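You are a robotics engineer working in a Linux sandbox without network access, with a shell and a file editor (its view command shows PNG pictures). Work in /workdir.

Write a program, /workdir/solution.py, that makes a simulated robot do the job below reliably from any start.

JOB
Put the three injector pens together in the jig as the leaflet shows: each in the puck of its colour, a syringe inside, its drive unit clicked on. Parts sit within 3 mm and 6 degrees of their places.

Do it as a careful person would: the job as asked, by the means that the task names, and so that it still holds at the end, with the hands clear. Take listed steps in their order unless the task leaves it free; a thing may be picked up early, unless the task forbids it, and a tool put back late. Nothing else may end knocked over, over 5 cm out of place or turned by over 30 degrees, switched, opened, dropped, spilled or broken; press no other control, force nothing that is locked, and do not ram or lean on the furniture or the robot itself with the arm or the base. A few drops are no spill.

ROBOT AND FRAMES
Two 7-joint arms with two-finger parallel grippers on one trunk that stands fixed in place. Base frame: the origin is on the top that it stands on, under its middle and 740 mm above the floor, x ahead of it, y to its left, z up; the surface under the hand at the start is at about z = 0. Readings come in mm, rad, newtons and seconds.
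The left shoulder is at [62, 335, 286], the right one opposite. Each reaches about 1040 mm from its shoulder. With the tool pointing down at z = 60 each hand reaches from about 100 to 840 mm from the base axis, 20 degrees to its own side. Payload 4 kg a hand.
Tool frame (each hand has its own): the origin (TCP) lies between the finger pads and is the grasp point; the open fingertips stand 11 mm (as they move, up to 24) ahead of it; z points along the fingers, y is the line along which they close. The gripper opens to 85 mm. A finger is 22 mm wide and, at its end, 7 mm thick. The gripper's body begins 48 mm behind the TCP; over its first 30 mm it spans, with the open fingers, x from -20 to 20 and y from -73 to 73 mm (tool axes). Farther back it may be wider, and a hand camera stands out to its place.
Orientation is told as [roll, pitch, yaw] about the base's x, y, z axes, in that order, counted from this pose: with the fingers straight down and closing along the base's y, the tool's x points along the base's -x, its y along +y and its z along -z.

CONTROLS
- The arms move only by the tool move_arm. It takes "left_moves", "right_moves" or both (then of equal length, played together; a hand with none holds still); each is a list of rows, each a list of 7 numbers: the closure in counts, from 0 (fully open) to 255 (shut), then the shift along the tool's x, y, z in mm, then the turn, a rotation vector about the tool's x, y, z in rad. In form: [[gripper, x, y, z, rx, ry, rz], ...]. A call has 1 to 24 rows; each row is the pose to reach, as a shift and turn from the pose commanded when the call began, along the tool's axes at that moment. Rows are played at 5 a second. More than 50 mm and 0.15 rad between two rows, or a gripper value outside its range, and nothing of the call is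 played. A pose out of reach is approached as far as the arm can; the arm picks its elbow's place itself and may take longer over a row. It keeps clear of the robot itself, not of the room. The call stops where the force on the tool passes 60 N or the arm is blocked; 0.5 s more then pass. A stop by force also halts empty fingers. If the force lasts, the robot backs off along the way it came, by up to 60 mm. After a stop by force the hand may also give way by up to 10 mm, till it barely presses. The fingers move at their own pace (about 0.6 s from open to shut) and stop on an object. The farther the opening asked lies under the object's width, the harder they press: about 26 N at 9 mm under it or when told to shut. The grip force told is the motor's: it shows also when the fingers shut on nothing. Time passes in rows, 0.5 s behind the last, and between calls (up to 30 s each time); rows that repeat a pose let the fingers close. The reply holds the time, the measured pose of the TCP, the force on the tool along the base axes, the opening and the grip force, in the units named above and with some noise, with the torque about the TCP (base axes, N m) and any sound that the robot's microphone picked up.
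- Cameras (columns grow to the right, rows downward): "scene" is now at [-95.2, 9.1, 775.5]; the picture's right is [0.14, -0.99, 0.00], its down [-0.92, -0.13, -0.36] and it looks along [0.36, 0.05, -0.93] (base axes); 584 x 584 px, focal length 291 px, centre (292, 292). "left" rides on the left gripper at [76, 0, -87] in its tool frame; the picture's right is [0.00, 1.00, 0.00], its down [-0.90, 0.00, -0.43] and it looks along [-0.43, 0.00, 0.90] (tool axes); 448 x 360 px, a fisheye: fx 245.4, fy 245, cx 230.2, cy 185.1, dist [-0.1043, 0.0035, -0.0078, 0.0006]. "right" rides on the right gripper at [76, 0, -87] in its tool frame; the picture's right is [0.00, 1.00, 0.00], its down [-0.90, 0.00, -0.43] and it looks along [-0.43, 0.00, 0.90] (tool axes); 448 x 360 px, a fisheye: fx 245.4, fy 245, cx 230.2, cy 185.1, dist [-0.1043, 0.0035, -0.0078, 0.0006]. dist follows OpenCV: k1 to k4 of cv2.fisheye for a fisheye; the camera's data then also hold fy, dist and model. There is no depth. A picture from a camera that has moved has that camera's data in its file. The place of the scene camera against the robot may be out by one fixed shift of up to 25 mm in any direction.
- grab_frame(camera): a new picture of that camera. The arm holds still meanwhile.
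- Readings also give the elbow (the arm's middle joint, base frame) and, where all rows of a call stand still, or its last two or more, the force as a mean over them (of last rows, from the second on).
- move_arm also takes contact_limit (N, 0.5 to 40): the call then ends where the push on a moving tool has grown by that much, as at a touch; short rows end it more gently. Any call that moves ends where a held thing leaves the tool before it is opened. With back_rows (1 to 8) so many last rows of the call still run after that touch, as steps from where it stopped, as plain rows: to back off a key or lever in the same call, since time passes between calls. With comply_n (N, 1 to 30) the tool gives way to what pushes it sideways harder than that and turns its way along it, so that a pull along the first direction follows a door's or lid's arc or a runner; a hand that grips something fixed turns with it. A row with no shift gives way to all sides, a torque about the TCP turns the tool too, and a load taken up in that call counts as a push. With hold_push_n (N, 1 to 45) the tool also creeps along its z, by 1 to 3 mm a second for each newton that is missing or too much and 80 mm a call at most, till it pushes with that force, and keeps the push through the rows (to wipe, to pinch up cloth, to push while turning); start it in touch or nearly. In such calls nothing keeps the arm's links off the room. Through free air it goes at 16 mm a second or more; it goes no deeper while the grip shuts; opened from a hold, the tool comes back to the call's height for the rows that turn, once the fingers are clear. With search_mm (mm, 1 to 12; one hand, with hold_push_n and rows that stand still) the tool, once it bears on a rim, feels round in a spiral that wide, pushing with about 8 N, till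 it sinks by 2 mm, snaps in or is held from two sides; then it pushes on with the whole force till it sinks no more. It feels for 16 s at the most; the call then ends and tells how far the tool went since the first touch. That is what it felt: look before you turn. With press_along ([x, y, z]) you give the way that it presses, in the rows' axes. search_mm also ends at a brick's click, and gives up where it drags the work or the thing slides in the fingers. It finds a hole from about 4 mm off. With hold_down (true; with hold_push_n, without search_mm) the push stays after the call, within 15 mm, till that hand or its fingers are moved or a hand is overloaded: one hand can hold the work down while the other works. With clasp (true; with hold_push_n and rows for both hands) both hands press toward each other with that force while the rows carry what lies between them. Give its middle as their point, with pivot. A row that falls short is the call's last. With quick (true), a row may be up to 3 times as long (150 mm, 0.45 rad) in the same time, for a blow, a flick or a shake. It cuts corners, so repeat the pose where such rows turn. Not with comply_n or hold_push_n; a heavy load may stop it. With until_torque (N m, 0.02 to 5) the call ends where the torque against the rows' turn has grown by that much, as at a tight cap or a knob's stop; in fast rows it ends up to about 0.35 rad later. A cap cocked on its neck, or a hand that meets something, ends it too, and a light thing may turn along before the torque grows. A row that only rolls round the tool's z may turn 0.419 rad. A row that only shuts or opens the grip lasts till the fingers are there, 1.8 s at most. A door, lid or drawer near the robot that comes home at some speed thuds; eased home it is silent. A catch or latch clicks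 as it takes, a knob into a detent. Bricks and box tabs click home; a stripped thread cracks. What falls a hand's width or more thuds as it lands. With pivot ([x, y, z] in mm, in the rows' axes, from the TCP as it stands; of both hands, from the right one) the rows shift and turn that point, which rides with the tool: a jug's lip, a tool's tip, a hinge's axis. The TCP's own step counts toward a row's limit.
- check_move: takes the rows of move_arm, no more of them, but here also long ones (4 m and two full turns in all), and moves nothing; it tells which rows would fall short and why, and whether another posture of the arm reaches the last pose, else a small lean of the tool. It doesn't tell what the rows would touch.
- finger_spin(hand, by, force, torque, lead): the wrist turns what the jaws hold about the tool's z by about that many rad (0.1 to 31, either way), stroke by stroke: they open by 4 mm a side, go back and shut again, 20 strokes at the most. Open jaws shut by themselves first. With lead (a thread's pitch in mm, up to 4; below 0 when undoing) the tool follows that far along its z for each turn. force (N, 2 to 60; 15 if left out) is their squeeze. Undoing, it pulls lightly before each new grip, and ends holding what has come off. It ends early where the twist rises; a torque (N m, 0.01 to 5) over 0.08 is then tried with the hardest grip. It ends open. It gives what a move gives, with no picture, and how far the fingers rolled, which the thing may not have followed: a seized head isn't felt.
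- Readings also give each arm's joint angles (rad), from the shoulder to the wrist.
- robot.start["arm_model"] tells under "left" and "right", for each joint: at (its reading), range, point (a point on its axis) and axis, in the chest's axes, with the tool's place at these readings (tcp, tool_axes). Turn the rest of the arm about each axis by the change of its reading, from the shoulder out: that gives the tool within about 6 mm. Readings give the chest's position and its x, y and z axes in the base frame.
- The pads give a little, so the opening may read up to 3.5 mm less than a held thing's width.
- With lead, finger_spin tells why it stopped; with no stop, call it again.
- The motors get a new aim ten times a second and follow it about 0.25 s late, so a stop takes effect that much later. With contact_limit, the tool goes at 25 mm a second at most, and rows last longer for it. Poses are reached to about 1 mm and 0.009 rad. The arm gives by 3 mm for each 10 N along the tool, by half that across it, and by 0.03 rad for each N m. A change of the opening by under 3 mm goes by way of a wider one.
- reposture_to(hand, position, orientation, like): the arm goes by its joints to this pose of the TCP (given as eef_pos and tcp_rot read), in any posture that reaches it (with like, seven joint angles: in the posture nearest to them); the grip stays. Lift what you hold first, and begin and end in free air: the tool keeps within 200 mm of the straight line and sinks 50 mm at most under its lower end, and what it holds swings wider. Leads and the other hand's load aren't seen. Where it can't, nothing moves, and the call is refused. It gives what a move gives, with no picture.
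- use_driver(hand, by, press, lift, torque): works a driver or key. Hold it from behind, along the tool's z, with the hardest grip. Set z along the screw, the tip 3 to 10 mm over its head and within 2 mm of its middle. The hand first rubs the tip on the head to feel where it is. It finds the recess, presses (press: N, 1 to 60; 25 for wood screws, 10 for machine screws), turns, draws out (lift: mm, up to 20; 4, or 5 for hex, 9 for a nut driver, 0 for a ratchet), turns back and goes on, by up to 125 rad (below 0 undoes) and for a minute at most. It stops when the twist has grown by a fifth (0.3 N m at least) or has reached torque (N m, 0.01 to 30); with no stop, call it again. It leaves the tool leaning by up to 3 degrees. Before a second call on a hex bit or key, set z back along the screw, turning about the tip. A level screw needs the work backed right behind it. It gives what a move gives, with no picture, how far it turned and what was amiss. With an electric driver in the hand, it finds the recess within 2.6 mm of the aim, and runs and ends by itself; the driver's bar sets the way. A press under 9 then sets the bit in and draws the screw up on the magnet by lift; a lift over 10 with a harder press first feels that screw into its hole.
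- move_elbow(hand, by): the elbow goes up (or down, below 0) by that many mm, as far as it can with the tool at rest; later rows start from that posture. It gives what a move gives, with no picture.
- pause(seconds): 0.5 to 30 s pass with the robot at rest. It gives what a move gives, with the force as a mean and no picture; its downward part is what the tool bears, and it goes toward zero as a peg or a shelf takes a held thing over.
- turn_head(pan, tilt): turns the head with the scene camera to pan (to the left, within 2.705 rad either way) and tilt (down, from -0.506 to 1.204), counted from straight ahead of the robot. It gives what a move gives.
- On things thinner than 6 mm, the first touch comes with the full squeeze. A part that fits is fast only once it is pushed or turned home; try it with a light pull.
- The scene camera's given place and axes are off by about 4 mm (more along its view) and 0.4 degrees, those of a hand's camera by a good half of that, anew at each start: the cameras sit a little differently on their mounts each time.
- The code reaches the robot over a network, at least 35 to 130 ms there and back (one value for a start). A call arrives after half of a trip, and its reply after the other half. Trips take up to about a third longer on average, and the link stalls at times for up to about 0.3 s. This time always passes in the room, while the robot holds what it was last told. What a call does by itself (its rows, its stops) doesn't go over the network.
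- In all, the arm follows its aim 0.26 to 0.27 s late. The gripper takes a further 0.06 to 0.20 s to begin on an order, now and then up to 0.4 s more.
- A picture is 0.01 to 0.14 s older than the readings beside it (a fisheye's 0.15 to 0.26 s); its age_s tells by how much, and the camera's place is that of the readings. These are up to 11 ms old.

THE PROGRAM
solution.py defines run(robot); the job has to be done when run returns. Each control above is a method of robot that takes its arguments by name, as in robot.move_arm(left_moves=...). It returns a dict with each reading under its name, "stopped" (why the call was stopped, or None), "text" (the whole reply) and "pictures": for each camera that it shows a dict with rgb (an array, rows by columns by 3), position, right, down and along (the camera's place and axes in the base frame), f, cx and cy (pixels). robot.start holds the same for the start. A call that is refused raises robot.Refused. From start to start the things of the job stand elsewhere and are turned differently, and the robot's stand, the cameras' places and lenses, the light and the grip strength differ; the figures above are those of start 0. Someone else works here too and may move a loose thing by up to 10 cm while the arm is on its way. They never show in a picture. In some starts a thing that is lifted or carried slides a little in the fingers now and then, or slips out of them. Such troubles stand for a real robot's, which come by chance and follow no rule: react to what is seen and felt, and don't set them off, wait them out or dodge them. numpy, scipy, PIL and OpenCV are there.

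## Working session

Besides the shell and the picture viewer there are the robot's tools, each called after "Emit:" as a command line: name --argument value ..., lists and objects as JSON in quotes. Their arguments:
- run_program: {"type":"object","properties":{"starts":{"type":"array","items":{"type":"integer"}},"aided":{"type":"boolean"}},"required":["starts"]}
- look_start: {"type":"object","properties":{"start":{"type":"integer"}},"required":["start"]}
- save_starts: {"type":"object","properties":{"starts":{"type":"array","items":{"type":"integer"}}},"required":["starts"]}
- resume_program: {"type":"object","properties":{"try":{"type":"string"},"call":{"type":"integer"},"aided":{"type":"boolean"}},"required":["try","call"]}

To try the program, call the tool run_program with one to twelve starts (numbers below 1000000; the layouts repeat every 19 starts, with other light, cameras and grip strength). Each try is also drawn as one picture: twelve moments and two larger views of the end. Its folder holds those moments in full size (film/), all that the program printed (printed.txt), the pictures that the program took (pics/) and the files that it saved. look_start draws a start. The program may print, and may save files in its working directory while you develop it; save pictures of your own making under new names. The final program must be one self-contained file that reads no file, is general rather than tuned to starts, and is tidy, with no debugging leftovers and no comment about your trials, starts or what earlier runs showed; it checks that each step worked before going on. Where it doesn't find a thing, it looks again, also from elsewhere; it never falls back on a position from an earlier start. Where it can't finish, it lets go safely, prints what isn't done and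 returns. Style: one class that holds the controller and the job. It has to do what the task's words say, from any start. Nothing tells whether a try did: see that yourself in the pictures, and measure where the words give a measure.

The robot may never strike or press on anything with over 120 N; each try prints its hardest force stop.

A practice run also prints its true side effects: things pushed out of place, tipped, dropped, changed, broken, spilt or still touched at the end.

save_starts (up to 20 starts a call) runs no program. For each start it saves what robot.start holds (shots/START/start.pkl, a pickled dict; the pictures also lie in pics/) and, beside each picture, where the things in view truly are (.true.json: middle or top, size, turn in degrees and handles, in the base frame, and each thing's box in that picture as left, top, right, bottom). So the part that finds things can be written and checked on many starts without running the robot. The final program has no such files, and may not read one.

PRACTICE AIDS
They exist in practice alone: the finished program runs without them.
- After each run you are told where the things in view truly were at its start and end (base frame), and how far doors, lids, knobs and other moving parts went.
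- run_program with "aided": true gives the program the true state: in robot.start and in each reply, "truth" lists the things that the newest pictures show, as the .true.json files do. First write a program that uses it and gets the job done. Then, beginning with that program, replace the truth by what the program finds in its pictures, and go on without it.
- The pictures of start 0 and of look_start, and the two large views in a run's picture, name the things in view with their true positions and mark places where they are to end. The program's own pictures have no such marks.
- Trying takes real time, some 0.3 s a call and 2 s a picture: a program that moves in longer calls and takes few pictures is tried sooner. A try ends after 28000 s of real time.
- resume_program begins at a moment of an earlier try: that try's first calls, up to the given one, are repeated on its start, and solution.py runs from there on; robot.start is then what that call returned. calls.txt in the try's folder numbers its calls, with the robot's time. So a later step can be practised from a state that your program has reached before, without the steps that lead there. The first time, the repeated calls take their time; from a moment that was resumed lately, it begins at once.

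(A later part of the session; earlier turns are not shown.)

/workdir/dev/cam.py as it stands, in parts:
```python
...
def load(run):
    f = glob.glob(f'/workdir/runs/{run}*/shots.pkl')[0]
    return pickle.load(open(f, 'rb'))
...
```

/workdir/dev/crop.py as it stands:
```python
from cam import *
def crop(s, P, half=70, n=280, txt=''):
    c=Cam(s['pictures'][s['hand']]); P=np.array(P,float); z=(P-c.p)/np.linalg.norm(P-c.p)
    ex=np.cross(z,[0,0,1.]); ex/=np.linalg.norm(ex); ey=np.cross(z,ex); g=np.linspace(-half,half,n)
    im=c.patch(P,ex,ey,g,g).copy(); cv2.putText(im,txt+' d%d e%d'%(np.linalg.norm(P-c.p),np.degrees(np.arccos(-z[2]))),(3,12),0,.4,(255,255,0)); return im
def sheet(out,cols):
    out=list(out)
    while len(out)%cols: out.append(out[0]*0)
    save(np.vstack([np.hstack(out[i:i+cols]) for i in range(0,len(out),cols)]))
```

View /workdir/start0/pics/000_scene.png

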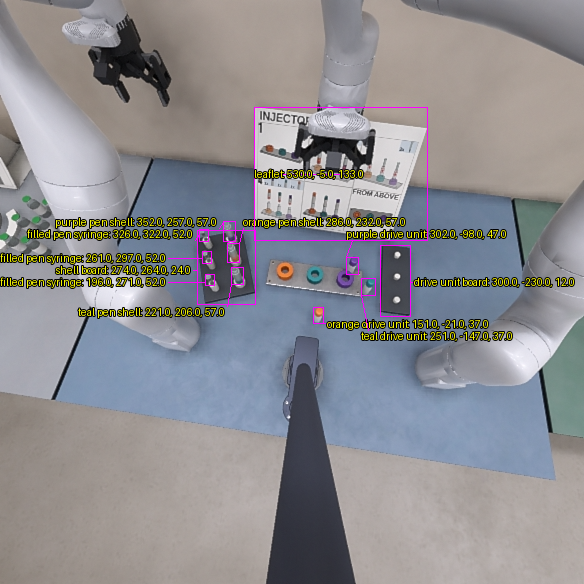

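```bash
cd /workdir; cat dev/v9.py; cat dev/e9.py; ls runs; ls runs/015*start1; cat runs/015*start1/log.txt | head -80; cat shots/0/pics/000_scene.true.json | head -c 5000
```

```text
from vt import *
rows=[]
for run in ('015_start4','015_start7','015_start5'):
    j,S=setup(run); V=[mk(j,s) for s in S[:14]]
    m,c=j.merge(V,[0,11],lambda im:np.dstack([im[...,:3],tones(im)]))
    a=np.uint8(np.clip(m[0,...,:3]*(110,125,140),0,255))
    t=m[1,...,3:]; b=np.uint8(np.clip((t[...,1]-t[...,2])/.3,0,1)*255); l=np.uint8(np.clip(m[0,...,3]*.8+.5,0,1)*255)
    rows+= [a,np.dstack([l]*3),np.dstack([b]*3)]
    print([(t['name'],t['centre'],t['yaw']) for t in S[1]['truth'] if 'leaf' in t['name']])
save(np.vstack([np.hstack([r.transpose(1,0,2)[::-1,::-1] for r in rows[i:i+3]]) for i in (0,3,6)]))
import pickle
from types import SimpleNamespace as Rec
import cv2
import numpy as np
from scipy.spatial.transform import Rotation as Rot

UP = np.array([0.0, 0.0, 1.0])
DOWN = np.diag([-1.0, 1.0, -1.0])
SIDE = {"left": 1, "right": -1}
COLOURS = ("orange", "teal", "purple")
CHROMA = {"orange": (0.6, -0.7), "teal": (-0.6, -0.09), "purple": (0.42, 0.43)}
UPPER_ARM, FOREARM, WRIST = 420.8, 314.3, 309.5
LENGTH = {"shell": 90.0, "syringe": 80.0, "drive": 74.0}
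RADIUS = {"shell": 10.5, "syringe": 7.5, "drive": 10.5}
TIP = 24.0

def unit(v):
    return v / np.maximum(np.linalg.norm(v, axis=-1, keepdims=True), 1e-9)
def turn(v):
    return Rot.from_rotvec(v).as_matrix()
def swing(a, b):
    c = np.cross(a, b)
    return unit(c) * np.arctan2(np.linalg.norm(c), a @ b)
def tool(yaw, pitch=0.0):
    yaw, pitch = np.broadcast_arrays(yaw, pitch)
    return Rot.from_euler("ZY", np.stack([yaw, pitch], -1)).as_matrix() @ DOWN
def wrap(a):
    return (a + np.pi) % (2 * np.pi) - np.pi

def hand_spheres(gap):
    h = gap / 2
    tip = 11 + (np.sqrt(57.15 ** 2 - (h - 4.6) ** 2) - 42.8) * 0.92
    half = [(x, h + 3.5, tip - z, 4) for x in (-7, 0, 7) for z in (4, 12, 20, 28, 36)]
    half += [(x, y, tip, 0) for x in (-11, 11) for y in (h, h + 7)]
    half += [(x, h + 9, tip - z, 6) for x in (-4, 4) for z in (22, 34)]
    for t in np.linspace(0, 1, 4):
        half += [(x, h + 8 + t * (4.7 - h), tip - 45 + t * (-32 - tip), 7) for x in (-13, 13)]
        half += [(x, h + 25 + t * (37 - h), tip - 49 + t * (-31 - tip), 7) for x in (-7, 7)]
    half += [(0, h + 16, tip - 46, 9), (0, 18, -68, 20), (0, 48, -80, 14), (62, 22, -165, 26)]
    middle = [(0, 0, -68, 20), (0, 0, -110, 40), (76, 0, -97, 24), (48, 0, -118, 18)]
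    middle += [(0, 0, z, 48) for z in (-160, -210, -260, -310)]
    half = np.array(half, float)
    return np.vstack([half, half * (1, -1, 1, 1), middle])

class Job:
    def __init__(self, robot):
        self.robot = robot; self.state = robot.start
        self.gap = {h: 85.0 for h in SIDE}
        self.shoulder = {h: np.array([60.0, 330.0 * s, 286.0]) for h, s in SIDE.items()}
        self.parts = []; self.shots = []; self.known = {}
    def log(self, *a): print("%6.1f" % self.state["time_s"], *a)
    def pose(self, hand):
        return np.array(self.state[hand + "_eef_pos"], float), Rot.from_euler("xyz", self.state[hand + "_tcp_rot"]).as_matrix() @ DOWN
    def joints(self, hand, p, R):
        v = p - WRIST * R[..., 2] - self.shoulder[hand]
        d = np.linalg.norm(v, axis=-1); c = np.clip(d, 120, 734)
        azimuth = np.arctan2(v[..., 1], v[..., 0])
        elbow = np.arccos((c * c - UPPER_ARM ** 2 - FOREARM ** 2) / (2 * UPPER_ARM * FOREARM))
        lift = np.arccos(v[..., 2] / d) - np.arccos((UPPER_ARM ** 2 + c * c - FOREARM ** 2) / (2 * UPPER_ARM * c))
        M = np.swapaxes(tool(azimuth, lift + elbow) @ DOWN, -1, -2) @ R @ np.diag([-1.0, -1, 1])
        s = SIDE[hand]
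        q = np.stack([-s * azimuth, lift, 0 * d, elbow, s * np.arctan2(M[..., 1, 2], M[..., 0, 2]), np.arccos(np.clip(M[..., 2, 2], -1, 1)), s * np.arctan2(M[..., 2, 1], -M[..., 2, 0])], -1)
        room = np.min([(d - 255) / 80, (722 - d) / 80, (q[..., 5] - 0.2) / 0.3, (1.9 - q[..., 5]) / 0.3, (1.9 - abs(q[..., 4])) / 0.5, (2.65 - abs(q[..., 6])) / 0.5, (2.3 - abs(azimuth)) / 0.5], axis=0)
        return q, room
    def counts(self, hand):
        return float(np.interp(self.gap[hand], [0, 35.5, 52.6, 85], [255, 150, 100, 0]))
    def play(self, hand, poses, hold=0, **options):
        poses = list(poses) + [poses[-1]] * hold
        while poses:
            p0, R0 = self.pose(hand)
            rows = [[self.counts(hand), *map(float, R0.T @ (p - p0)), *map(float, Rot.from_matrix(R0.T @ R).as_rotvec())] for p, R in poses[:24]]
            self.state = self.robot.move_arm(**{hand + "_moves": rows}, **options)
            for l in self.state['text'].split('\n'):
                if not any(l.startswith(k) for k in ('time_s', 'left_', 'right_', 'chest', 'head pan')) and 'joints allow' not in l and 'as much as was asked' not in l: self.log('   >>', l)
            if self.state["stopped"]: return False
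            poses = poses[24:]
        return True
    def line(self, hand, p, R=None, step=30.0, hold=0, **options):
        p0, R0 = self.pose(hand); R = R0 if R is None else R
        w = Rot.from_matrix(R @ R0.T).as_rotvec()
        n = int(np.ceil(max(np.linalg.norm(p - p0) / step, np.linalg.norm(w) / 0.12, 1)))
        return self.play(hand, [(p0 + (p - p0) * t, turn(w * t) @ R0) for t in np.arange(1, n + 1) / n], hold, **options)
    def settle(self, hand, p, R, tol=0.5, tries=3):
        for _ in range(tries):
            p0, R0 = self.pose(hand)
            if np.linalg.norm((p0 - p)[:2]) < tol and abs(p0[2] - p[2]) < 1.5: break
            self.line(hand, p, R, hold=1)
    def grip(self, hand, gap):
        self.gap[hand] = gap
        self.play(hand, [self.pose(hand)], hold=1)
    def describe(self, hand, p, R, wrist_angle):
        v = p - WRIST * R[:, 2] - self.shoulder[hand]
        azimuth = np.arctan2(v[1], v[0]); lean = swing(-UP, R[:, 2])
        x = turn(-lean) @ R[:, 0]
        guess = azimuth + np.pi - SIDE[hand] * wrist_angle
        return np.array([azimuth, np.hypot(*v[:2]), guess + wrap(np.arctan2(-x[1], -x[0]) - guess), *lean[:2]])
    def travel(self, hand, p, R, height):
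        p0, R0 = self.pose(hand); height = max(height, p[2], p0[2])
        a = self.describe(hand, p0, R0, self.state[hand + "_joint angles"][6])
        b = self.describe(hand, p, R, self.joints(hand, p, R)[0][6])
        def at(t):
            azimuth, radius, yaw, *lean = a + (b - a) * t
            Q = turn([*lean, 0]) @ tool(yaw)
            xy = self.shoulder[hand][:2] + radius * np.array([np.cos(azimuth), np.sin(azimuth)]) + WRIST * Q[:2, 2]
            return np.array([*xy, height]), Q
        def eased(n): return (1 - np.cos(np.pi * np.arange(1, n + 1) / max(n, 1))) / 2
        pts = np.array([at(t)[0] for t in np.linspace(0, 1, 21)])
        length = np.linalg.norm(np.diff(pts, axis=0), axis=1).max() * 20
        n = int(np.ceil(max(length / 28, (abs(b[2] - a[2]) + np.linalg.norm(b[3:] - a[3:])) / 0.088, 1)))
        poses = [(p0 + UP * (height - p0[2]) * t, R0) for t in eased(int(np.ceil((height - p0[2] - 2) / 28)))]
        poses += [at(t) for t in eased(n)]
        poses += [(p + UP * (height - p[2]) * (1 - t), R) for t in eased(int(np.ceil((height - p[2]) / 28)))]
        ok = self.play(hand, poses)
        if ok and 286 + UPPER_ARM * np.cos(self.joints(hand, p, R)[0][1]) - self.state[hand + "_elbow"][2] > 30:
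            q = self.state[hand + "_joint angles"]; t = self.state['time_s']
            self.state = self.robot.move_elbow(hand=hand, by=200)
            self.log('elbow', q[2], '->', self.state[hand + "_joint angles"][2], round(self.state['time_s'] - t, 1), np.round(self.pose(hand)[0] - p, 1))
        return ok
    def home(self, hand):
        return np.array([230.0, 660.0 * SIDE[hand], 330.0])
    def park(self, hand):
        if np.linalg.norm(self.pose(hand)[0] - self.home(hand)) < 20: return
        yaw = SIDE[hand] * (1.1 + np.pi - np.clip(self.state[hand + "_joint angles"][6], -1.5, 1.5))
        self.travel(hand, self.home(hand), tool(yaw), 330)
    def ready(self, hand):
        p, R = self.pose(hand)
        self.line(hand, np.array([p[0], p[1], 380.0]), R)
        q = self.state[hand + "_joint angles"]
        p = np.array([330.0, 520.0 * SIDE[hand], 380.0]); R = tool(SIDE[hand] * (0.6 + np.pi - np.sign(q[6]) * 1.5))
        self.state = self.robot.reposture_to(hand=hand, position=p.tolist(), orientation=Rot.from_matrix(R @ DOWN).as_euler("xyz").tolist(), like=self.joints(hand, p, R)[0].tolist())
        self.log('ready', hand, self.state[hand + "_joint angles"], np.round(self.joints(hand, p, R)[0], 2))
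    def distance(self, P, skip=None):
        d = P[..., 2].copy()
        rods = [(q.foot, q.axis, LENGTH[q.kind], RADIUS[q.kind]) for q in self.parts if q is not skip]
        rods += [(np.array([*xy, 0.0]), UP, 34, 22.5) for xy in self.pucks.values()]
        rods += [(s * (1, 1, 0), UP, 340, 52) for s in self.shoulder.values()] + [(0 * UP, UP, 750, 55)]
        for foot, axis, length, radius in rods:
            v = P - foot; s = v @ axis
            a = np.sqrt(np.maximum((v * v).sum(-1) - s * s, 0)) - radius; b = np.abs(s - length / 2) - length / 2
            d = np.minimum(d, np.hypot(np.maximum(a, 0), np.maximum(b, 0)) + np.minimum(np.maximum(a, b), 0))
        for centre, yaw, size in self.slabs:
            q = np.abs((P - centre) @ turn(UP * yaw)) - np.array(size) / 2
            d = np.minimum(d, np.linalg.norm(np.maximum(q, 0), axis=-1) + np.minimum(q.max(-1), 0))
        v = (P - self.leaflet[0]) @ turn(UP * self.leaflet[1])
        return np.minimum(d, np.max([-0.89 * v[..., 0] + 0.45 * v[..., 2], np.abs(v[..., 1]) - 215, v[..., 2] - 268], axis=0))
    def clearance(self, p, R, gap, skip=None):
        S = hand_spheres(gap)
        P = p[:, None] + S[:, :3] @ np.swapaxes(R, -1, -2)
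        return (self.distance(P, skip) - S[:, 3]).min(-1)
    def options(self, hand, kind, foot, pitch, grip_at, depth, skip):
        yaw = np.radians(np.arange(0, 360, 10.0)); R = tool(yaw, pitch)
        p = foot + UP * grip_at - depth * R[..., 2]
        room = np.minimum(self.joints(hand, p, R)[1], self.joints(hand, p * (1, 1, 0) + UP * 240, R)[1])
        gap = 2 * RADIUS[kind] + 20
        clear = self.clearance(p, R, gap, skip)
        cost = 3 * np.maximum(1 - room, 0) ** 2 + 6 * np.maximum(1 - clear / 20, 0) ** 2 + 100 * ((room < 0) | (clear < 2))
        return cost, p, R, clear, self.joints(hand, p, R)[0][:, 6], gap
    def plan(self, part, goal):
        grip_at, depth = {"shell": (60, 5), "syringe": (79.3, 11), "drive": (60, 5)}[part.kind]
        best = None
        for hand in SIDE:
            for pitch in np.radians([0, 15, -15, 30, -30, 45, -45]):
                c1, p1, R1, k1, w1, gap = self.options(hand, part.kind, part.foot, pitch, grip_at, depth, part)
                c2, p2, R2, k2, w2, gap = self.options(hand, part.kind, goal, pitch, grip_at, depth, part.onto if hasattr(part, 'onto') else part)
                c = c1[:, None] + c2 + 0.3 * np.abs(w1[:, None] - w2) + 0.1 * np.abs(w1 - self.state[hand + "_joint angles"][6])[:, None] + 4 * abs(pitch) + 0.5 * (hand != self.busy)
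                i, j = np.unravel_index(c.argmin(), c.shape)
                if best is None or c[i, j] < best.cost:
                    best = Rec(cost=c[i, j], hand=hand, p=p1[i], R=R1[i], p2=p2[j], R2=R2[j], gap=gap, info=np.round([np.degrees(pitch), i * 10, j * 10, k1[i], k2[j]]))
        return best
    def shot(self, cam, tag=''):
        g = self.robot.grab_frame(camera=cam)
        self.shots.append({**self.state, **g, 'tag': tag, 'hand': cam})
        for t in g['truth']:
            c = np.array(t['centre'])
            if abs(c[1]) > 620: continue
            if 'board' in t['name'] or 'leaflet' in t['name']:
                old = self.known.get(t['name'])
                if old is not None and np.linalg.norm(old['centre'] - c) > 1.5: self.log('MOVED', t['name'], old['centre'], old['yaw'], c, t['yaw'])
                self.known[t['name']] = t; continue
            if not any(k in t['name'] for k in ('pen shell', 'pen syringe', 'drive unit')): continue
            kind = [k for k in LENGTH if k in t['name']][0]
            same = [q for q in self.parts if q.name == t['name']]
            if kind == 'syringe' and len(same) < 3 and all(np.linalg.norm(q.c - c) > 5 for q in same): same = []
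            if not same:
                q = Rec(name=t['name'], kind=kind, c=c, colour=t['name'].split()[0], axis=UP, done=False, held=False); self.parts.append(q)
            else:
                q = min(same, key=lambda q: np.linalg.norm(q.c - c))
                if kind == 'syringe' and (c[2] > 70 or np.linalg.norm(q.c - c) > 5) and any(s.held for s in same): q = [s for s in same if s.held][0]
                if np.linalg.norm(q.c - c) > 2.5 and not q.held and not (kind == 'syringe' and q.done): self.log('MOVED', q.name, q.c, c, t['tilt'])
            q.c = c; q.foot = c - UP * LENGTH[kind] / 2; q.tilt = t['tilt']
        K = self.known
        self.slabs = [(np.array([*K[n]['centre'][:2], 6.0]), np.radians(K[n]['yaw']), [*K[n]['size'][:2], 12]) for n in K if 'board' in n]
        if 'leaflet' in K: self.leaflet = (np.array([K['leaflet']['centre'][0] - 96, K['leaflet']['centre'][1], 0]), np.radians(K['leaflet']['yaw'] + 90))
        return g['pictures'][cam]
    def find_pucks(self, pics):
        from_cam = [Cam(p) for p in pics]; self.pucks = {}
        xs, ys = np.arange(150, 480, 1.0), np.arange(-350, 250, 1.0)
        k = np.hypot(*np.meshgrid(np.arange(-30, 31), np.arange(-30, 31))); K = ((k > 12) & (k < 22)) * 1.0; K = K / K.sum() - ((k > 24) & (k < 29)) / ((k > 24) & (k < 29)).sum() * .5
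        for colour in COLOURS:
            tot = 0
            for c in from_cam:
                im = c.patch([0, 0, 34], [1, 0, 0], [0, 1, 0], xs, ys).astype(float); ref = np.median(im[im.max(-1) > 40], 0)
                l = np.log((im + 8) / (ref + 8)); ab = np.stack([l[..., 0] - l[..., 1], l[..., 2] - l[..., 1]], -1)
                m = np.array(CHROMA[colour]); t = ab @ m / (m @ m); off = np.linalg.norm(ab - t[..., None] * m, axis=-1)
                tot = tot + cv2.filter2D(((t > .45) & (off < .25) & (im.max(-1) > 25)) * 1.0, -1, K)
            j, i = np.unravel_index(tot.argmax(), tot.shape); self.pucks[colour] = np.array([xs[i], ys[j]])
    def inhand(self, hand, part, tag):
        self.shot(hand, tag + ' ' + part.name); p, R = self.pose(hand)
        self.log(tag, part.name, 'in hand', np.round(R.T @ (part.c - p), 1), 'tilt', part.tilt, 'gap', self.state[hand + '_finger_gap'], self.state[hand + '_finger_force'])
        return R.T @ (part.c - p)
    def carry(self, part, goal, kind):
        for attempt in range(3):
            if part.tilt > 10: self.log('lying', part.name); return
            g = self.plan(part, goal); hand = g.hand
            self.log('plan', part.name, part.c, hand, round(g.cost, 1), g.info)
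            if g.cost > 90: return
            if hand != self.busy: self.park(self.busy); self.busy = hand
            self.gap[hand] = g.gap; c = part.c
            self.travel(hand, g.p + UP * 50, g.R, 210); self.settle(hand, g.p + UP * 50, g.R, 1.0); self.shot(hand, 'hover ' + part.name)
            if np.linalg.norm(c - part.c) > 2: continue
            self.line(hand, g.p, g.R, step=12, hold=1); self.settle(hand, g.p, g.R); self.shot(hand, 'at ' + part.name)
            if np.linalg.norm(c - part.c) > 2: continue
            break
        self.grip(hand, 0); part.held = True; h0 = self.inhand(hand, part, 'shut')
        self.line(hand, g.p + UP * 45, g.R, step=8)
        p2 = g.p2 + UP * {'shell': 30, 'syringe': 72, 'drive': 22, 'stand': 10}[kind]
        self.travel(hand, p2, g.R2, 245 if kind == 'drive' else 205); self.settle(hand, p2, g.R2)
        h1 = self.inhand(hand, part, 'over')
        if self.state[hand + '_finger_gap'] < 5:
            self.log('LOST', part.name, part.c, part.tilt); part.held = False; self.grip(hand, 45); self.shot('scene', 'lost'); self.log('LOST', part.name, part.c, part.tilt); return
        if np.linalg.norm(h1 - h0) > 2: self.log('SLID', np.round(h1 - h0, 1)); d = g.R2 @ (h1 - h0); g.p2 = g.p2 - d; self.settle(hand, p2 - d, g.R2)
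        self.line(hand, g.p2 - UP * (0 if kind == 'syringe' else 3), g.R2, step=4, contact_limit=3)
        left = self.pose(hand)[0][2] - g.p2[2]; self.log('down', round(left, 1), np.round(self.pose(hand)[0] - g.p2, 1))
        if left > 5 and kind != 'stand':
            self.play(hand, [self.pose(hand)], hold=2, hold_push_n=8, search_mm=4, press_along=(g.R2.T @ -UP).tolist())
            self.log('searched', np.round(self.pose(hand)[0] - g.p2, 1)); self.inhand(hand, part, 'searched')
            if kind == 'syringe': self.line(hand, g.p2, g.R2, step=4, contact_limit=3)
        if kind == 'drive':
            self.play(hand, [self.pose(hand)], hold=10, hold_push_n=16, press_along=(g.R2.T @ -UP).tolist()); self.log('pushed', self.state[hand + '_force'], np.round(self.pose(hand)[0] - g.p2, 1))
            self.line(hand, self.pose(hand)[0] + UP * 4, g.R2)
        self.grip(hand, g.gap); self.line(hand, self.pose(hand)[0] + UP * 60, g.R2, hold=1); self.shot(hand, 'placed ' + part.name); part.held = False; part.done = kind != 'stand'
        self.log('placed', part.name, part.c, part.tilt)
    def run(self):
        hand = 'right'; self.ready('left'); self.ready(hand); self.park('left')
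        rng = np.random.default_rng(0)
        for P, yaw in (([330., -30, 170], 3.5), ([250., 90, 170], 3.0)):
          P = np.array(P); R = tool(yaw); self.travel(hand, P, R, 250)
          for alpha, step, kw in ((1, 3, dict(contact_limit=3)), (0, 3, dict(contact_limit=3)), (0.3, 3, dict(contact_limit=3)), (0.3, 1, dict(contact_limit=3)), (0.3, 9, {})):
            cp, cR = self.pose(hand); E = []
            for k in range(28):
                p = P + UP * (9 * (k % 2)) + (np.r_[rng.uniform(-2, 2, 2), 0] if k % 2 else p * (1, 1, 0) - P * (1, 1, 0)) if k else P
                p0, R0 = self.pose(hand)
                cp = cp + alpha * (p0 - cp); cR = turn(alpha * Rot.from_matrix(R0 @ cR.T).as_rotvec()) @ cR
                n = 2 if k % 2 else int(9 / step); w = Rot.from_matrix(cR.T @ R).as_rotvec(); d = cR.T @ (p - cp)
                rows = [[255, *map(float, d * t), *map(float, w * t)] for t in list(np.arange(1, n + 1) / n) + [1] * (k % 2)]
                self.state = self.robot.move_arm(**{hand + '_moves': rows}, **({} if k % 2 else kw)); cp, cR = p, R
                p0, R0 = self.pose(hand); e = p0 - p; E.append([*e, *(p0 + R0[:, 2] * 65 - p - R[:, 2] * 65)[:2]])
            E = np.array(E)[2:]
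            print(alpha, step, 'down mean', np.round(E[::2].mean(0), 2), 'sd', np.round(E[::2].std(0), 2), 'up', np.round(E[1::2].mean(0), 2), np.round(E[1::2].std(0), 2), np.round(np.abs(E).max(), 1))
def run(robot):
    Job(robot).run()
002_start7
003_start0
004_start0
005_start0
006_start0
007_start0
008_start0
010_start18
011_start18
012_start0
013_start0
014_start0
015_start1
015_start2
015_start3
015_start4
015_start5
015_start7
016_start7
calls.txt
film
film.png
log.txt
pics
printed.txt
shots.pkl
solution.py
   5.2 ready left [-0.705, 0.042, -0.093, 1.583, 0.003, 1.517, 1.508] [-0.61  0.04  0.    1.59  0.    1.52  1.51]
   9.9 ready right [-0.663, 0.04, -0.047, 1.585, 0.002, 1.517, 1.513] [-0.61  0.04  0.    1.59 -0.    1.52  1.51]
  26.4 elbow -1.843 -> -2.728 2.5 [ 0.5 -0.4  2.3]
  27.4 {'orange': array([374.,  34.]), 'teal': array([374., -51.]), 'purple': array([ 373., -136.])}
  46.1 elbow -2.292 -> -2.892 1.9 [-0.3 -1.5  0.1]
  53.6 elbow -2.227 -> -2.848 2.0 [ 0.8 -0.3  0. ]
  62.5    >> left hand out of reach, approached as far as the arm can: row 8 (row 8: joint 1 at its end (1 is at the shoulder); short by 9.0 mm and 0.017 rad)
  63.4 elbow -1.501 -> -1.545 0.9 [ 95.2 -46.3   0.6]
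  75.9 elbow -1.716 -> -2.443 2.2 [ 0.2 -1.2  0.5]
  76.9 {'orange': array([372.,  33.]), 'teal': array([372., -51.]), 'purple': array([ 371., -137.])}
 101.0 plan teal drive unit [375. -91.  47.] right 0.3 [  0. 320. 330.  19.  43.]
 111.1 shut teal drive unit in hand [ 0.  -0.4 28.1] tilt 0 gap 20.8 26.2
 113.2 lifted teal drive unit in hand [ 0.7 -0.2 28.4] tilt 1 gap 20.8 25.8
 117.4 over teal drive unit in hand [ 0.2  0.2 28.6] tilt 1 gap 20.8 25.3
 119.1 down 0.2 [-0.5  0.1  0.2]
 121.5 placed teal drive unit [259. -90.  37.] 0
 121.5 plan purple drive unit [ 303. -204.   37.] left 0.6 [  0. 150. 150.  32.  31.]
 129.1    >> right hand out of reach, approached as far as the arm can: row 6 (row 6: joint 1 at its end (1 is at the shoulder); short by 10.0 mm and 0.035 rad)
 130.0 elbow -1.564 -> -1.566 0.9 [55.2 42.1  0. ]
 140.0    >> left hand out of reach, approached as far as the arm can: row 16 (row 16: the arm would meet the other arm; short by 9.0 mm and 0.017 rad)
 142.4    >> left hand out of reach, approached as far as the arm can: row 1 (row 1: the arm would meet the other arm; short by 16.0 mm and 0.035 rad)
 151.8 shut purple drive unit in hand [-0.6  0.5 28. ] tilt 0 gap 20.7 25.8
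 153.8 lifted purple drive unit in hand [-1.4  0.3 27.9] tilt 0 gap 20.7 25.8
 158.4 elbow -2.262 -> -2.85 1.9 [-0.8 -1.4 -0.1]
 159.4 over purple drive unit in hand [-1.   0.5 27.6] tilt 0 gap 20.7 25.7
 161.1 down 0.1 [ 0.8 -0.5  0.1]
 163.6 placed purple drive unit [ 290. -219.   37.] 0
 163.6 plan orange pen shell [315. 181.  57.] left 0.3 [  0. 170. 160.  25.  19.]
 174.6 shut orange pen shell in hand [ 0.2 -0.1 20.2] tilt 0 gap 20.9 25.9
 176.6 lifted orange pen shell in hand [-0.   0.2 20.9] tilt 0 gap 20.9 26.1
 183.0 over orange pen shell in hand [-0.3  0.1 20.6] tilt 0 gap 20.9 25.7
 184.3 down 24.1 [ 0.7 -0.4 24.1]
 190.1    >> the left tool went since the first touch: [-1.6, 2.9, -24.2]
 190.1    >> stopped in row 3 (left hand): it sank and bears again, or is held from two sides; the commanded pose is now the measured one
 190.1 searched [-1.   2.7  0. ]
 190.1 searched orange pen shell in hand [ 0.4  0.5 20. ] tilt 0 gap 20.9 25.4
 192.8 placed orange pen shell [370.  35.  55.] 0
 192.8 plan teal pen shell [253. 148.  57.] right 0.6 [  0.   0. 330.  19.  19.]
 200.5    >> left hand out of reach, approached as far as the arm can: row 6 (row 6: joint 1 at its end (1 is at the shoulder); short by 20.0 mm and 0.035 rad)
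 201.5 elbow -1.485 -> -1.573 1.0 [ 79.9 -45.2   1.4]
 215.3 elbow -2.253 -> -2.861 2.1 [1.3 0.  0.7]
 222.9 shut teal pen shell in hand [ 0.3 -0.1 20.2] tilt 0 gap 20.2 25.5
 224.9 lifted teal pen shell in hand [ 1.2 -0.4 20. ] tilt 0 gap 19.5 25.4
 232.0 over teal pen shell in hand [ 0.8 -0.  20.2] tilt 1 gap 19.5 26.1
 233.4 down 22.6 [ 0.   0.5 22.6]
 242.9    >> the right tool went since the first touch: [-2.4, -0.1, 0.2]
 242.9    >> stopped in row 3 (right hand): it sank and bears again, or is held from two sides; the commanded pose is now the measured one
 242.9 searched [-3.2  0.2  0.3]
 242.9 searched teal pen shell in hand [ 0.7  0.4 20.3] tilt 2 gap 19.5 25.5
 245.4 placed teal pen shell [370. -50.  55.] 0
 245.4 plan purple pen shell [376. 214.  57.] left 0.5 [  0. 120.  80.  43.  19.]
 252.8    >> right hand out of reach, approached as far as the arm can: row 5 (row 5: joint 1 at its end (1 is at the shoulder); short by 10.0 mm and 0.035 rad)
 253.7 elbow -1.574 -> -1.576 0.9 [76.3 42.3  2.7]
 262.3 elbow -1.925 -> -2.461 1.8 [-1.3 -0.7  2.6]
 270.8 shut purple pen shell in hand [ 0.1  0.4 19.6] tilt 0 gap 20.8 26.3
 272.9 lifted purple pen shell in hand [ 0.6  0.6 19.1] tilt 0 gap 20.8 26.1
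 279.9 over purple pen shell in hand [ 0.3  0.  19.1] tilt 0 gap 20.8 26.0
 281.3 down 23.2 [ 0.2 -0.3 23.2]
 284.9    >> the left tool went since the first touch: [-0.7, 1.2, -22.4]
 284.9    >> stopped in row 3 (left hand): it sank and bears again, or is held from two sides; the commanded pose is now the measured one
 284.9 searched [-0.2  1.8 -0.3]
 284.9 searched purple pen shell in hand [ 0.8  0.5 19.7] tilt 1 gap 20.8 25.6
 287.4 placed purple pen shell [ 370. -135.   55.] 0
 287.4 plan filled pen syringe [344. 276.  52.] left 0.2 [  0. 100.  70.  32.  59.]
 300.2 shut filled pen syringe in hand [-0.6 -0.6 50.4] tilt 0 gap 14.5 25.8
 302.2 lifted filled pen syringe in hand [-0.4  0.  50.5] tilt 1 gap 14.5 25.8
 308.6 over filled pen syringe in hand [-0.5 -0.5 50.7] tilt 1 gap 14.5 25.6
 312.9 down 0.2 [0.7 0.1 0.2]
 315.5 placed filled pen syringe [371.  35.  62.] 0
 315.5 plan filled pen syringe [282. 243.  52.] right 0.9 [  0.  10. 340.  48.  48.]
 322.9    >> left hand out of reach, approached as far as the arm can: row 4 (row 4: joint 1 at its end (1 is at the shoulder); short by 16.0 mm and 0.035 rad)
 323.9 elbow -1.487 -> -1.574 1.0 [ 76.  -44.1   3.3]
 333.1    >> right hand out of reach, approached as far as the arm can: row 16 (row 16: the arm would meet the other arm; short by 20.0 mm and 0.035 rad)
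{"time_s": 0.0, "things": [{"name": "orange pen shell", "centre": [286.0, 232.0, 57.0], "size": [21.0, 21.0, 90.0], "yaw": 111.0, "tilt": 0, "foot_top_z": [12.0, 102.0], "box": [227, 243, 239, 262]}, {"name": "filled pen syringe", "centre": [326.0, 322.0, 52.0], "size": [15.0, 15.0, 80.0], "yaw": 111.0, "tilt": 0, "foot_top_z": [12.0, 92.0], "box": [199, 229, 208, 241]}, {"name": "teal pen shell", "centre": [221.0, 206.0, 57.0], "size": [21.0, 21.0, 90.0], "yaw": 111.0, "tilt": 0, "foot_top_z": [12.0, 102.0], "box": [231, 267, 243, 284]}, {"name": "filled pen syringe", "centre": [261.0, 297.0, 52.0], "size": [15.0, 15.0, 80.0], "yaw": 111.0, "tilt": 0, "foot_top_z": [12.0, 92.0], "box": [202, 251, 211, 263]}, {"name": "purple pen shell", "centre": [352.0, 257.0, 57.0], "size": [21.0, 21.0, 90.0], "yaw": 111.0, "tilt": 0, "foot_top_z": [12.0, 102.0], "box": [223, 221, 235, 241]}, {"name": "filled pen syringe", "centre": [196.0, 271.0, 52.0], "size": [15.0, 15.0, 80.0], "yaw": 111.0, "tilt": 0, "foot_top_z": [12.0, 92.0], "box": [205, 274, 214, 285]}, {"name": "orange drive unit", "centre": [151.0, -21.0, 37.0], "size": [21.0, 21.0, 74.0], "yaw": 106.0, "tilt": 0, "foot_top_z": [0.0, 74.0], "box": [313, 307, 323, 323]}, {"name": "teal drive unit", "centre": [251.0, -147.0, 37.0], "size": [21.0, 21.0, 74.0], "yaw": 139.0, "tilt": 0, "foot_top_z": [0.0, 74.0], "box": [361, 278, 375, 295]}, {"name": "purple drive unit", "centre": [302.0, -98.0, 47.0], "size": [21.0, 21.0, 74.0], "yaw": 151.0, "tilt": 0, "foot_top_z": [10.0, 84.0], "box": [346, 257, 358, 274]}, {"name": "leaflet", "centre": [530.0, -5.0, 133.0], "size": [420.0, 193.0, 265.0], "yaw": -92.0, "tilt": 0, "foot_top_z": [0.0, 265.0], "box": [254, 107, 427, 240]}, {"name": "drive unit board", "centre": [300.0, -230.0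, 12.0], "size": [80.0, 210.0, 24.0], "yaw": -90.0, "tilt": 0, "foot_top_z": [0.0, 24.0], "box": [380, 245, 410, 316]}, {"name": "shell board", "centre": [274.0, 264.0, 24.0], "size": [140.0, 210.0, 48.0], "yaw": -69.0, "tilt": 0, "foot_top_z": [0.0, 48.0], "box": [197, 230, 255, 304]}]}
```

```bash
cd /workdir/dev; python v9.py; cp /tmp/a.png /tmp/b.png; python - <<'E'
from vt import *
S=load('015_start4')
print([(i,s['tag']) for i,s in enumerate(S)][:60])
ims=[S[i]['pictures'][S[i]['hand']]['rgb'] for i in (1,4,5,14,15,16,17,18,19)]
sheet(ims,3)
E
```

```text
[('leaflet', [485.0, 138.0, 133.0], -90.0)]
[('leaflet', [626.0, 64.0, 133.0], -90.0)]
[('leaflet', [484.0, 0.0, 133.0], -90.0)]
[(0, 'survey'), (1, 'survey'), (2, 'survey'), (3, 'calib'), (4, 'calib'), (5, 'calib'), (6, 'calib'), (7, 'survey'), (8, 'survey'), (9, 'survey'), (10, 'calib'), (11, 'calib'), (12, 'calib'), (13, 'calib'), (14, 'high orange drive unit'), (15, 'hover orange drive unit'), (16, 'at orange drive unit'), (17, 'shut orange drive unit'), (18, 'lifted orange drive unit'), (19, 'over orange drive unit'), (20, 'placed orange drive unit'), (21, 'high teal drive unit'), (22, 'hover teal drive unit'), (23, 'at teal drive unit'), (24, 'shut teal drive unit'), (25, 'lifted teal drive unit'), (26, 'over teal drive unit'), (27, 'placed teal drive unit'), (28, 'high orange pen shell'), (29, 'hover orange pen shell'), (30, 'at orange pen shell'), (31, 'shut orange pen shell'), (32, 'lifted orange pen shell'), (33, 'over orange pen shell'), (34, 'searched orange pen shell'), (35, 'placed orange pen shell'), (36, 'high teal pen shell'), (37, 'hover teal pen shell'), (38, 'at teal pen shell'), (39, 'shut teal pen shell'), (40, 'lifted teal pen shell'), (41, 'over teal pen shell'), (42, 'searched teal pen shell'),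 (43, 'placed teal pen shell'), (44, 'high purple pen shell'), (45, 'hover purple pen shell'), (46, 'at purple pen shell'), (47, 'shut purple pen shell'), (48, 'lifted purple pen shell'), (49, 'over purple pen shell'), (50, 'searched purple pen shell'), (51, 'placed purple pen shell'), (52, 'high filled pen syringe'), (53, 'hover filled pen syringe'), (54, 'at filled pen syringe'), (55, 'shut filled pen syringe'), (56, 'lifted filled pen syringe'), (57, 'over filled pen syringe'), (58, 'survey'), (59, 'survey')]
```

View /tmp/b.png

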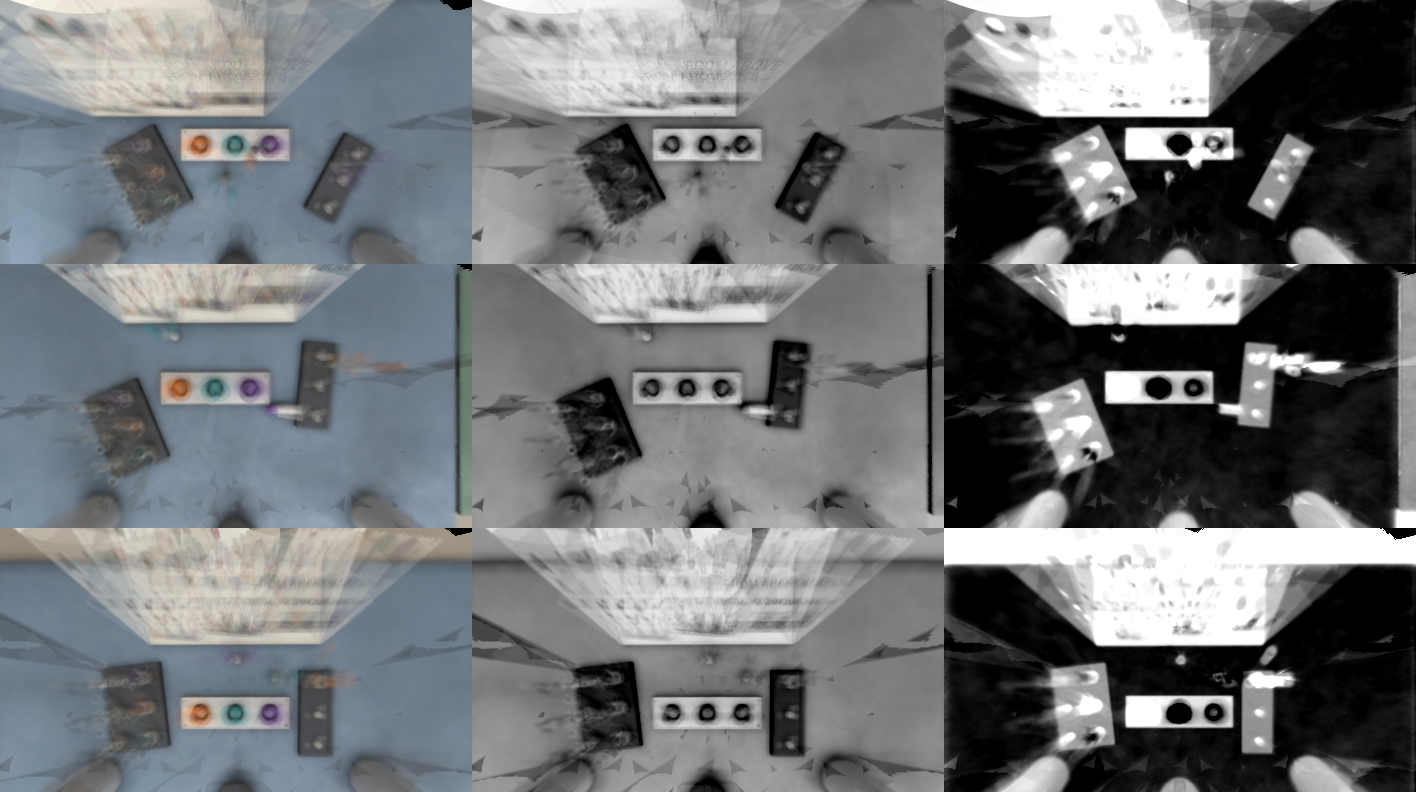

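View /tmp/a.png

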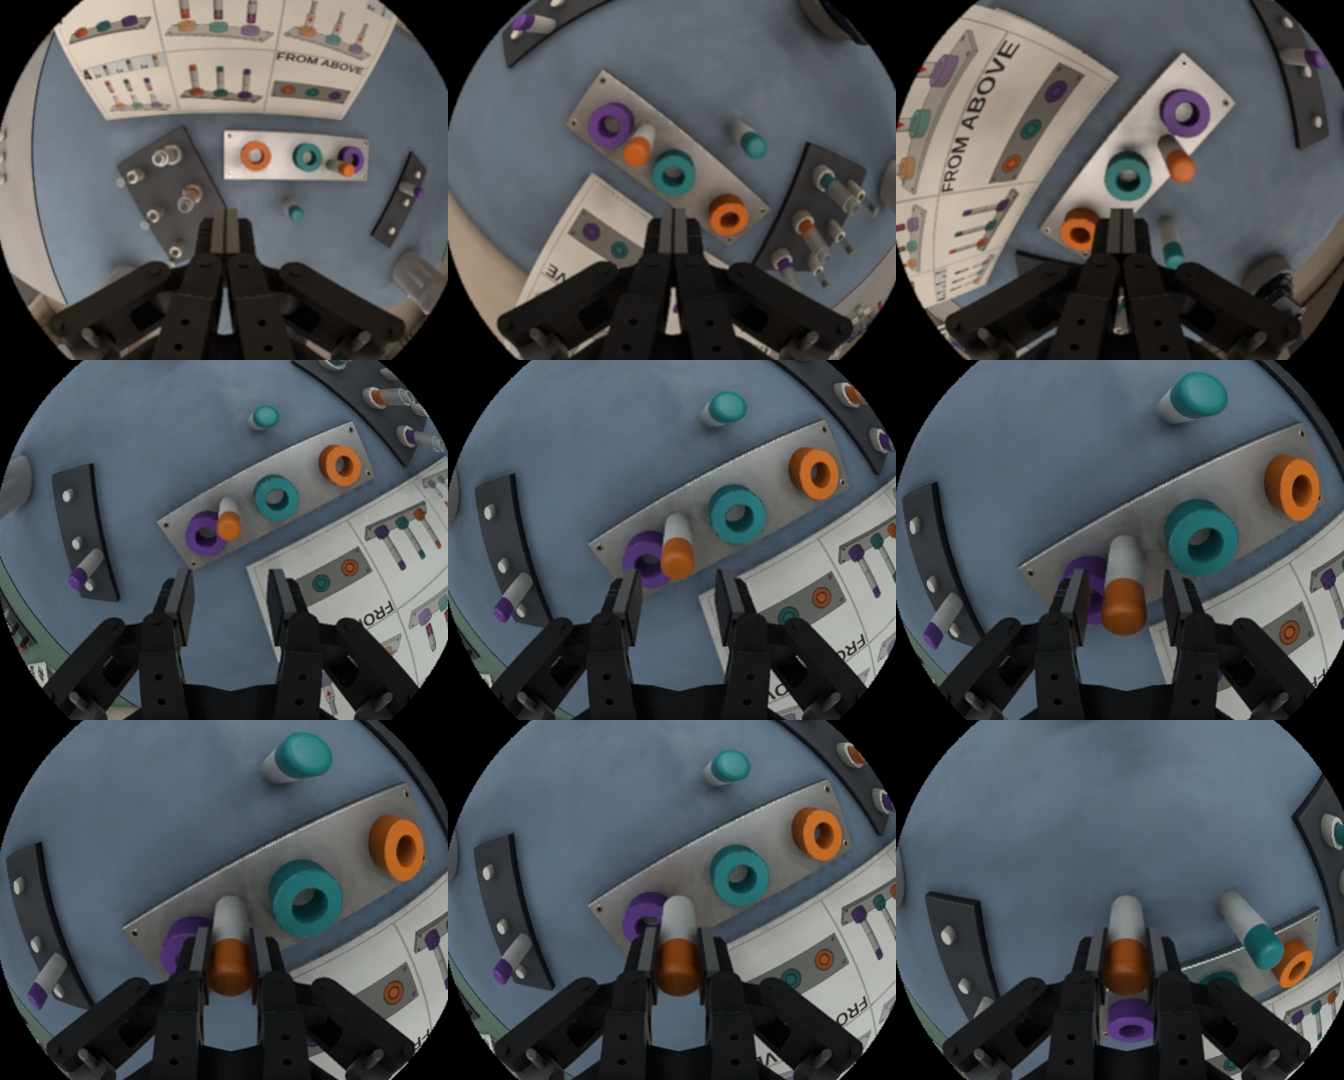

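```bash
cd /workdir; python - <<'E'
import json,glob,numpy as np,collections
side=collections.defaultdict(list)
for n in range(19):
    T={}
    for f in glob.glob(f'shots/{n}/pics/*.true.json'):
        for t in json.load(open(f))['things']: T[t['name']+str(t['centre'])]=t
    o=[]
    for t in T.values():
        nm=t['name']
        if nm=='leaflet' or 'board' in nm and abs(t['centre'][1])<600: o.append(f"{nm[:5]} {t['centre'][:2]} {t['yaw']} {t['size'][:2]}")
        elif nm.endswith('drive unit'):
            if t['tilt']>3: o.append(f"LY {t['centre']} {t['tilt']}")
        elif 'pen s' not in nm: side[nm].append((n,*t['centre'][:2],t['foot_top_z'][1]))
    print(n,*sorted(o),sep=' | ')
big=sorted(((max(v,key=lambda r:r[3]),k) for k,v in side.items()),key=lambda r:-r[0][3])[:8]
print(big)
E
grep -h ">>" runs/015*/log.txt | sed 's/^ *[0-9.]* *>> //' | sed 's/[-0-9.]\+/N/g' | sort | uniq -c | sort -rn | cut -c1-220 | head -20; grep -h "left the tool" -r runs/01[01]*/*.txt | head -3
```

```text
0 | drive [300.0, -230.0] -90.0 [80.0, 210.0] | leafl [530.0, -5.0] -92.0 [420.0, 193.0] | shell [274.0, 264.0] -69.0 [140.0, 210.0]
1 | drive [400.0, -280.0] -90.0 [80.0, 210.0] | leafl [627.0, -55.0] -88.0 [420.0, 193.0] | shell [298.0, 212.0] -62.0 [140.0, 210.0]
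2 | drive [350.0, -330.0] -90.0 [80.0, 210.0] | leafl [575.0, -108.0] -89.0 [420.0, 193.0] | shell [324.0, 177.0] -121.0 [140.0, 210.0]
3 | LY [417.0, -321.0, 10.0] 90 | drive [309.0, -237.0] -93.0 [80.0, 210.0] | leafl [580.0, -36.0] -90.0 [420.0, 193.0] | shell [305.0, 287.0] -99.0 [140.0, 210.0]
4 | drive [238.0, -254.0] -119.0 [80.0, 210.0] | leafl [485.0, 138.0] -90.0 [420.0, 193.0] | shell [244.0, 214.0] -63.0 [140.0, 210.0]
5 | drive [219.0, -196.0] -90.0 [80.0, 210.0] | leafl [484.0, 0.0] -90.0 [420.0, 193.0] | shell [233.0, 243.0] -83.0 [140.0, 210.0]
6 | drive [208.0, -220.0] -103.0 [80.0, 210.0] | leafl [519.0, 100.0] -86.0 [420.0, 193.0] | shell [282.0, 287.0] -94.0 [140.0, 210.0]
7 | LY [317.0, -115.0, 16.0] 100 | drive [376.0, -196.0] -96.0 [80.0, 210.0] | leafl [626.0, 64.0] -90.0 [420.0, 193.0] | shell [270.0, 267.0] -68.0 [140.0, 210.0]
8 | LY [323.0, -254.0, 10.0] 90 | drive [288.0, -327.0] -98.0 [80.0, 210.0] | leafl [529.0, -50.0] -90.0 [420.0, 193.0] | shell [285.0, 248.0] -60.0 [140.0, 210.0]
9 | LY [397.0, -91.0, 10.0] 90 | drive [350.0, -230.0] -90.0 [80.0, 210.0] | leafl [577.0, 72.0] -87.0 [420.0, 193.0] | shell [312.0, 274.0] -60.0 [140.0, 210.0]
10 | drive [350.0, -330.0] -90.0 [80.0, 210.0] | leafl [560.0, -14.0] -94.0 [420.0, 193.0] | shell [274.0, 185.0] -65.0 [140.0, 210.0]
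11 | drive [250.0, -280.0] -90.0 [80.0, 210.0] | leafl [473.0, -78.0] -89.0 [420.0, 193.0] | shell [245.0, 255.0] -75.0 [140.0, 210.0]
12 | drive [350.0, -230.0] -90.0 [80.0, 210.0] | leafl [562.0, 85.0] -86.0 [420.0, 193.0] | shell [242.0, 245.0] -75.0 [140.0, 210.0]
13 | drive [250.0, -330.0] -90.0 [80.0, 210.0] | leafl [470.0, -87.0] -90.0 [420.0, 193.0]
14 | drive [322.0, -317.0] -112.0 [80.0, 210.0] | leafl [595.0, -120.0] -91.0 [420.0, 193.0] | shell [335.0, 220.0] -88.0 [140.0, 210.0]
15 | drive [300.0, -230.0] -90.0 [80.0, 210.0] | leafl [522.0, -28.0] -89.0 [420.0, 193.0] | shell [260.0, 273.0] -77.0 [140.0, 210.0]
16 | drive [300.0, -380.0] -90.0 [80.0, 210.0] | leafl [524.0, -133.0] -89.0 [420.0, 193.0] | shell [264.0, 130.0] -63.0 [140.0, 210.0]
17 | drive [350.0, -230.0] -90.0 [80.0, 210.0] | leafl [578.0, -76.0] -88.0 [420.0, 193.0] | shell [293.0, 284.0] -104.0 [140.0, 210.0]
18 | drive [300.0, -280.0] -90.0 [80.0, 210.0] | leafl [525.0, 10.0] -89.0 [420.0, 193.0] | shell [247.0, 220.0] -89.0 [140.0, 210.0]
[]
     14 the right tool went since the first touch: [N, N, N]
     13 heard: snap
     12 right hand out of reach, approached as far as the arm can: row N (row N: the arm would meet the other arm; short by N mm and N rad)
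     11 stopped in row N (right hand): it sank and bears again, or is held from two sides; the commanded pose is now the measured one
     10 right hand out of reach, approached as far as the arm can: row N (row N: joint N at its end (N is at the shoulder); short by N mm and N rad)
      7 left hand out of reach, approached as far as the arm can: row N (row N: joint N at its end (N is at the shoulder); short by N mm and N rad)
      3 the left tool went since the first touch: [N, N, N]
      2 stopped in row N (left hand): it sank and bears again, or is held from two sides; the commanded pose is now the measured one
      2 left hand out of reach, approached as far as the arm can: row N (row N: the arm would meet the other arm; short by N mm and N rad)
      1 heard: thud
 220.3    >> stopped in row 14 (right hand): the held thing left the tool; the commanded pose is now the measured one
```

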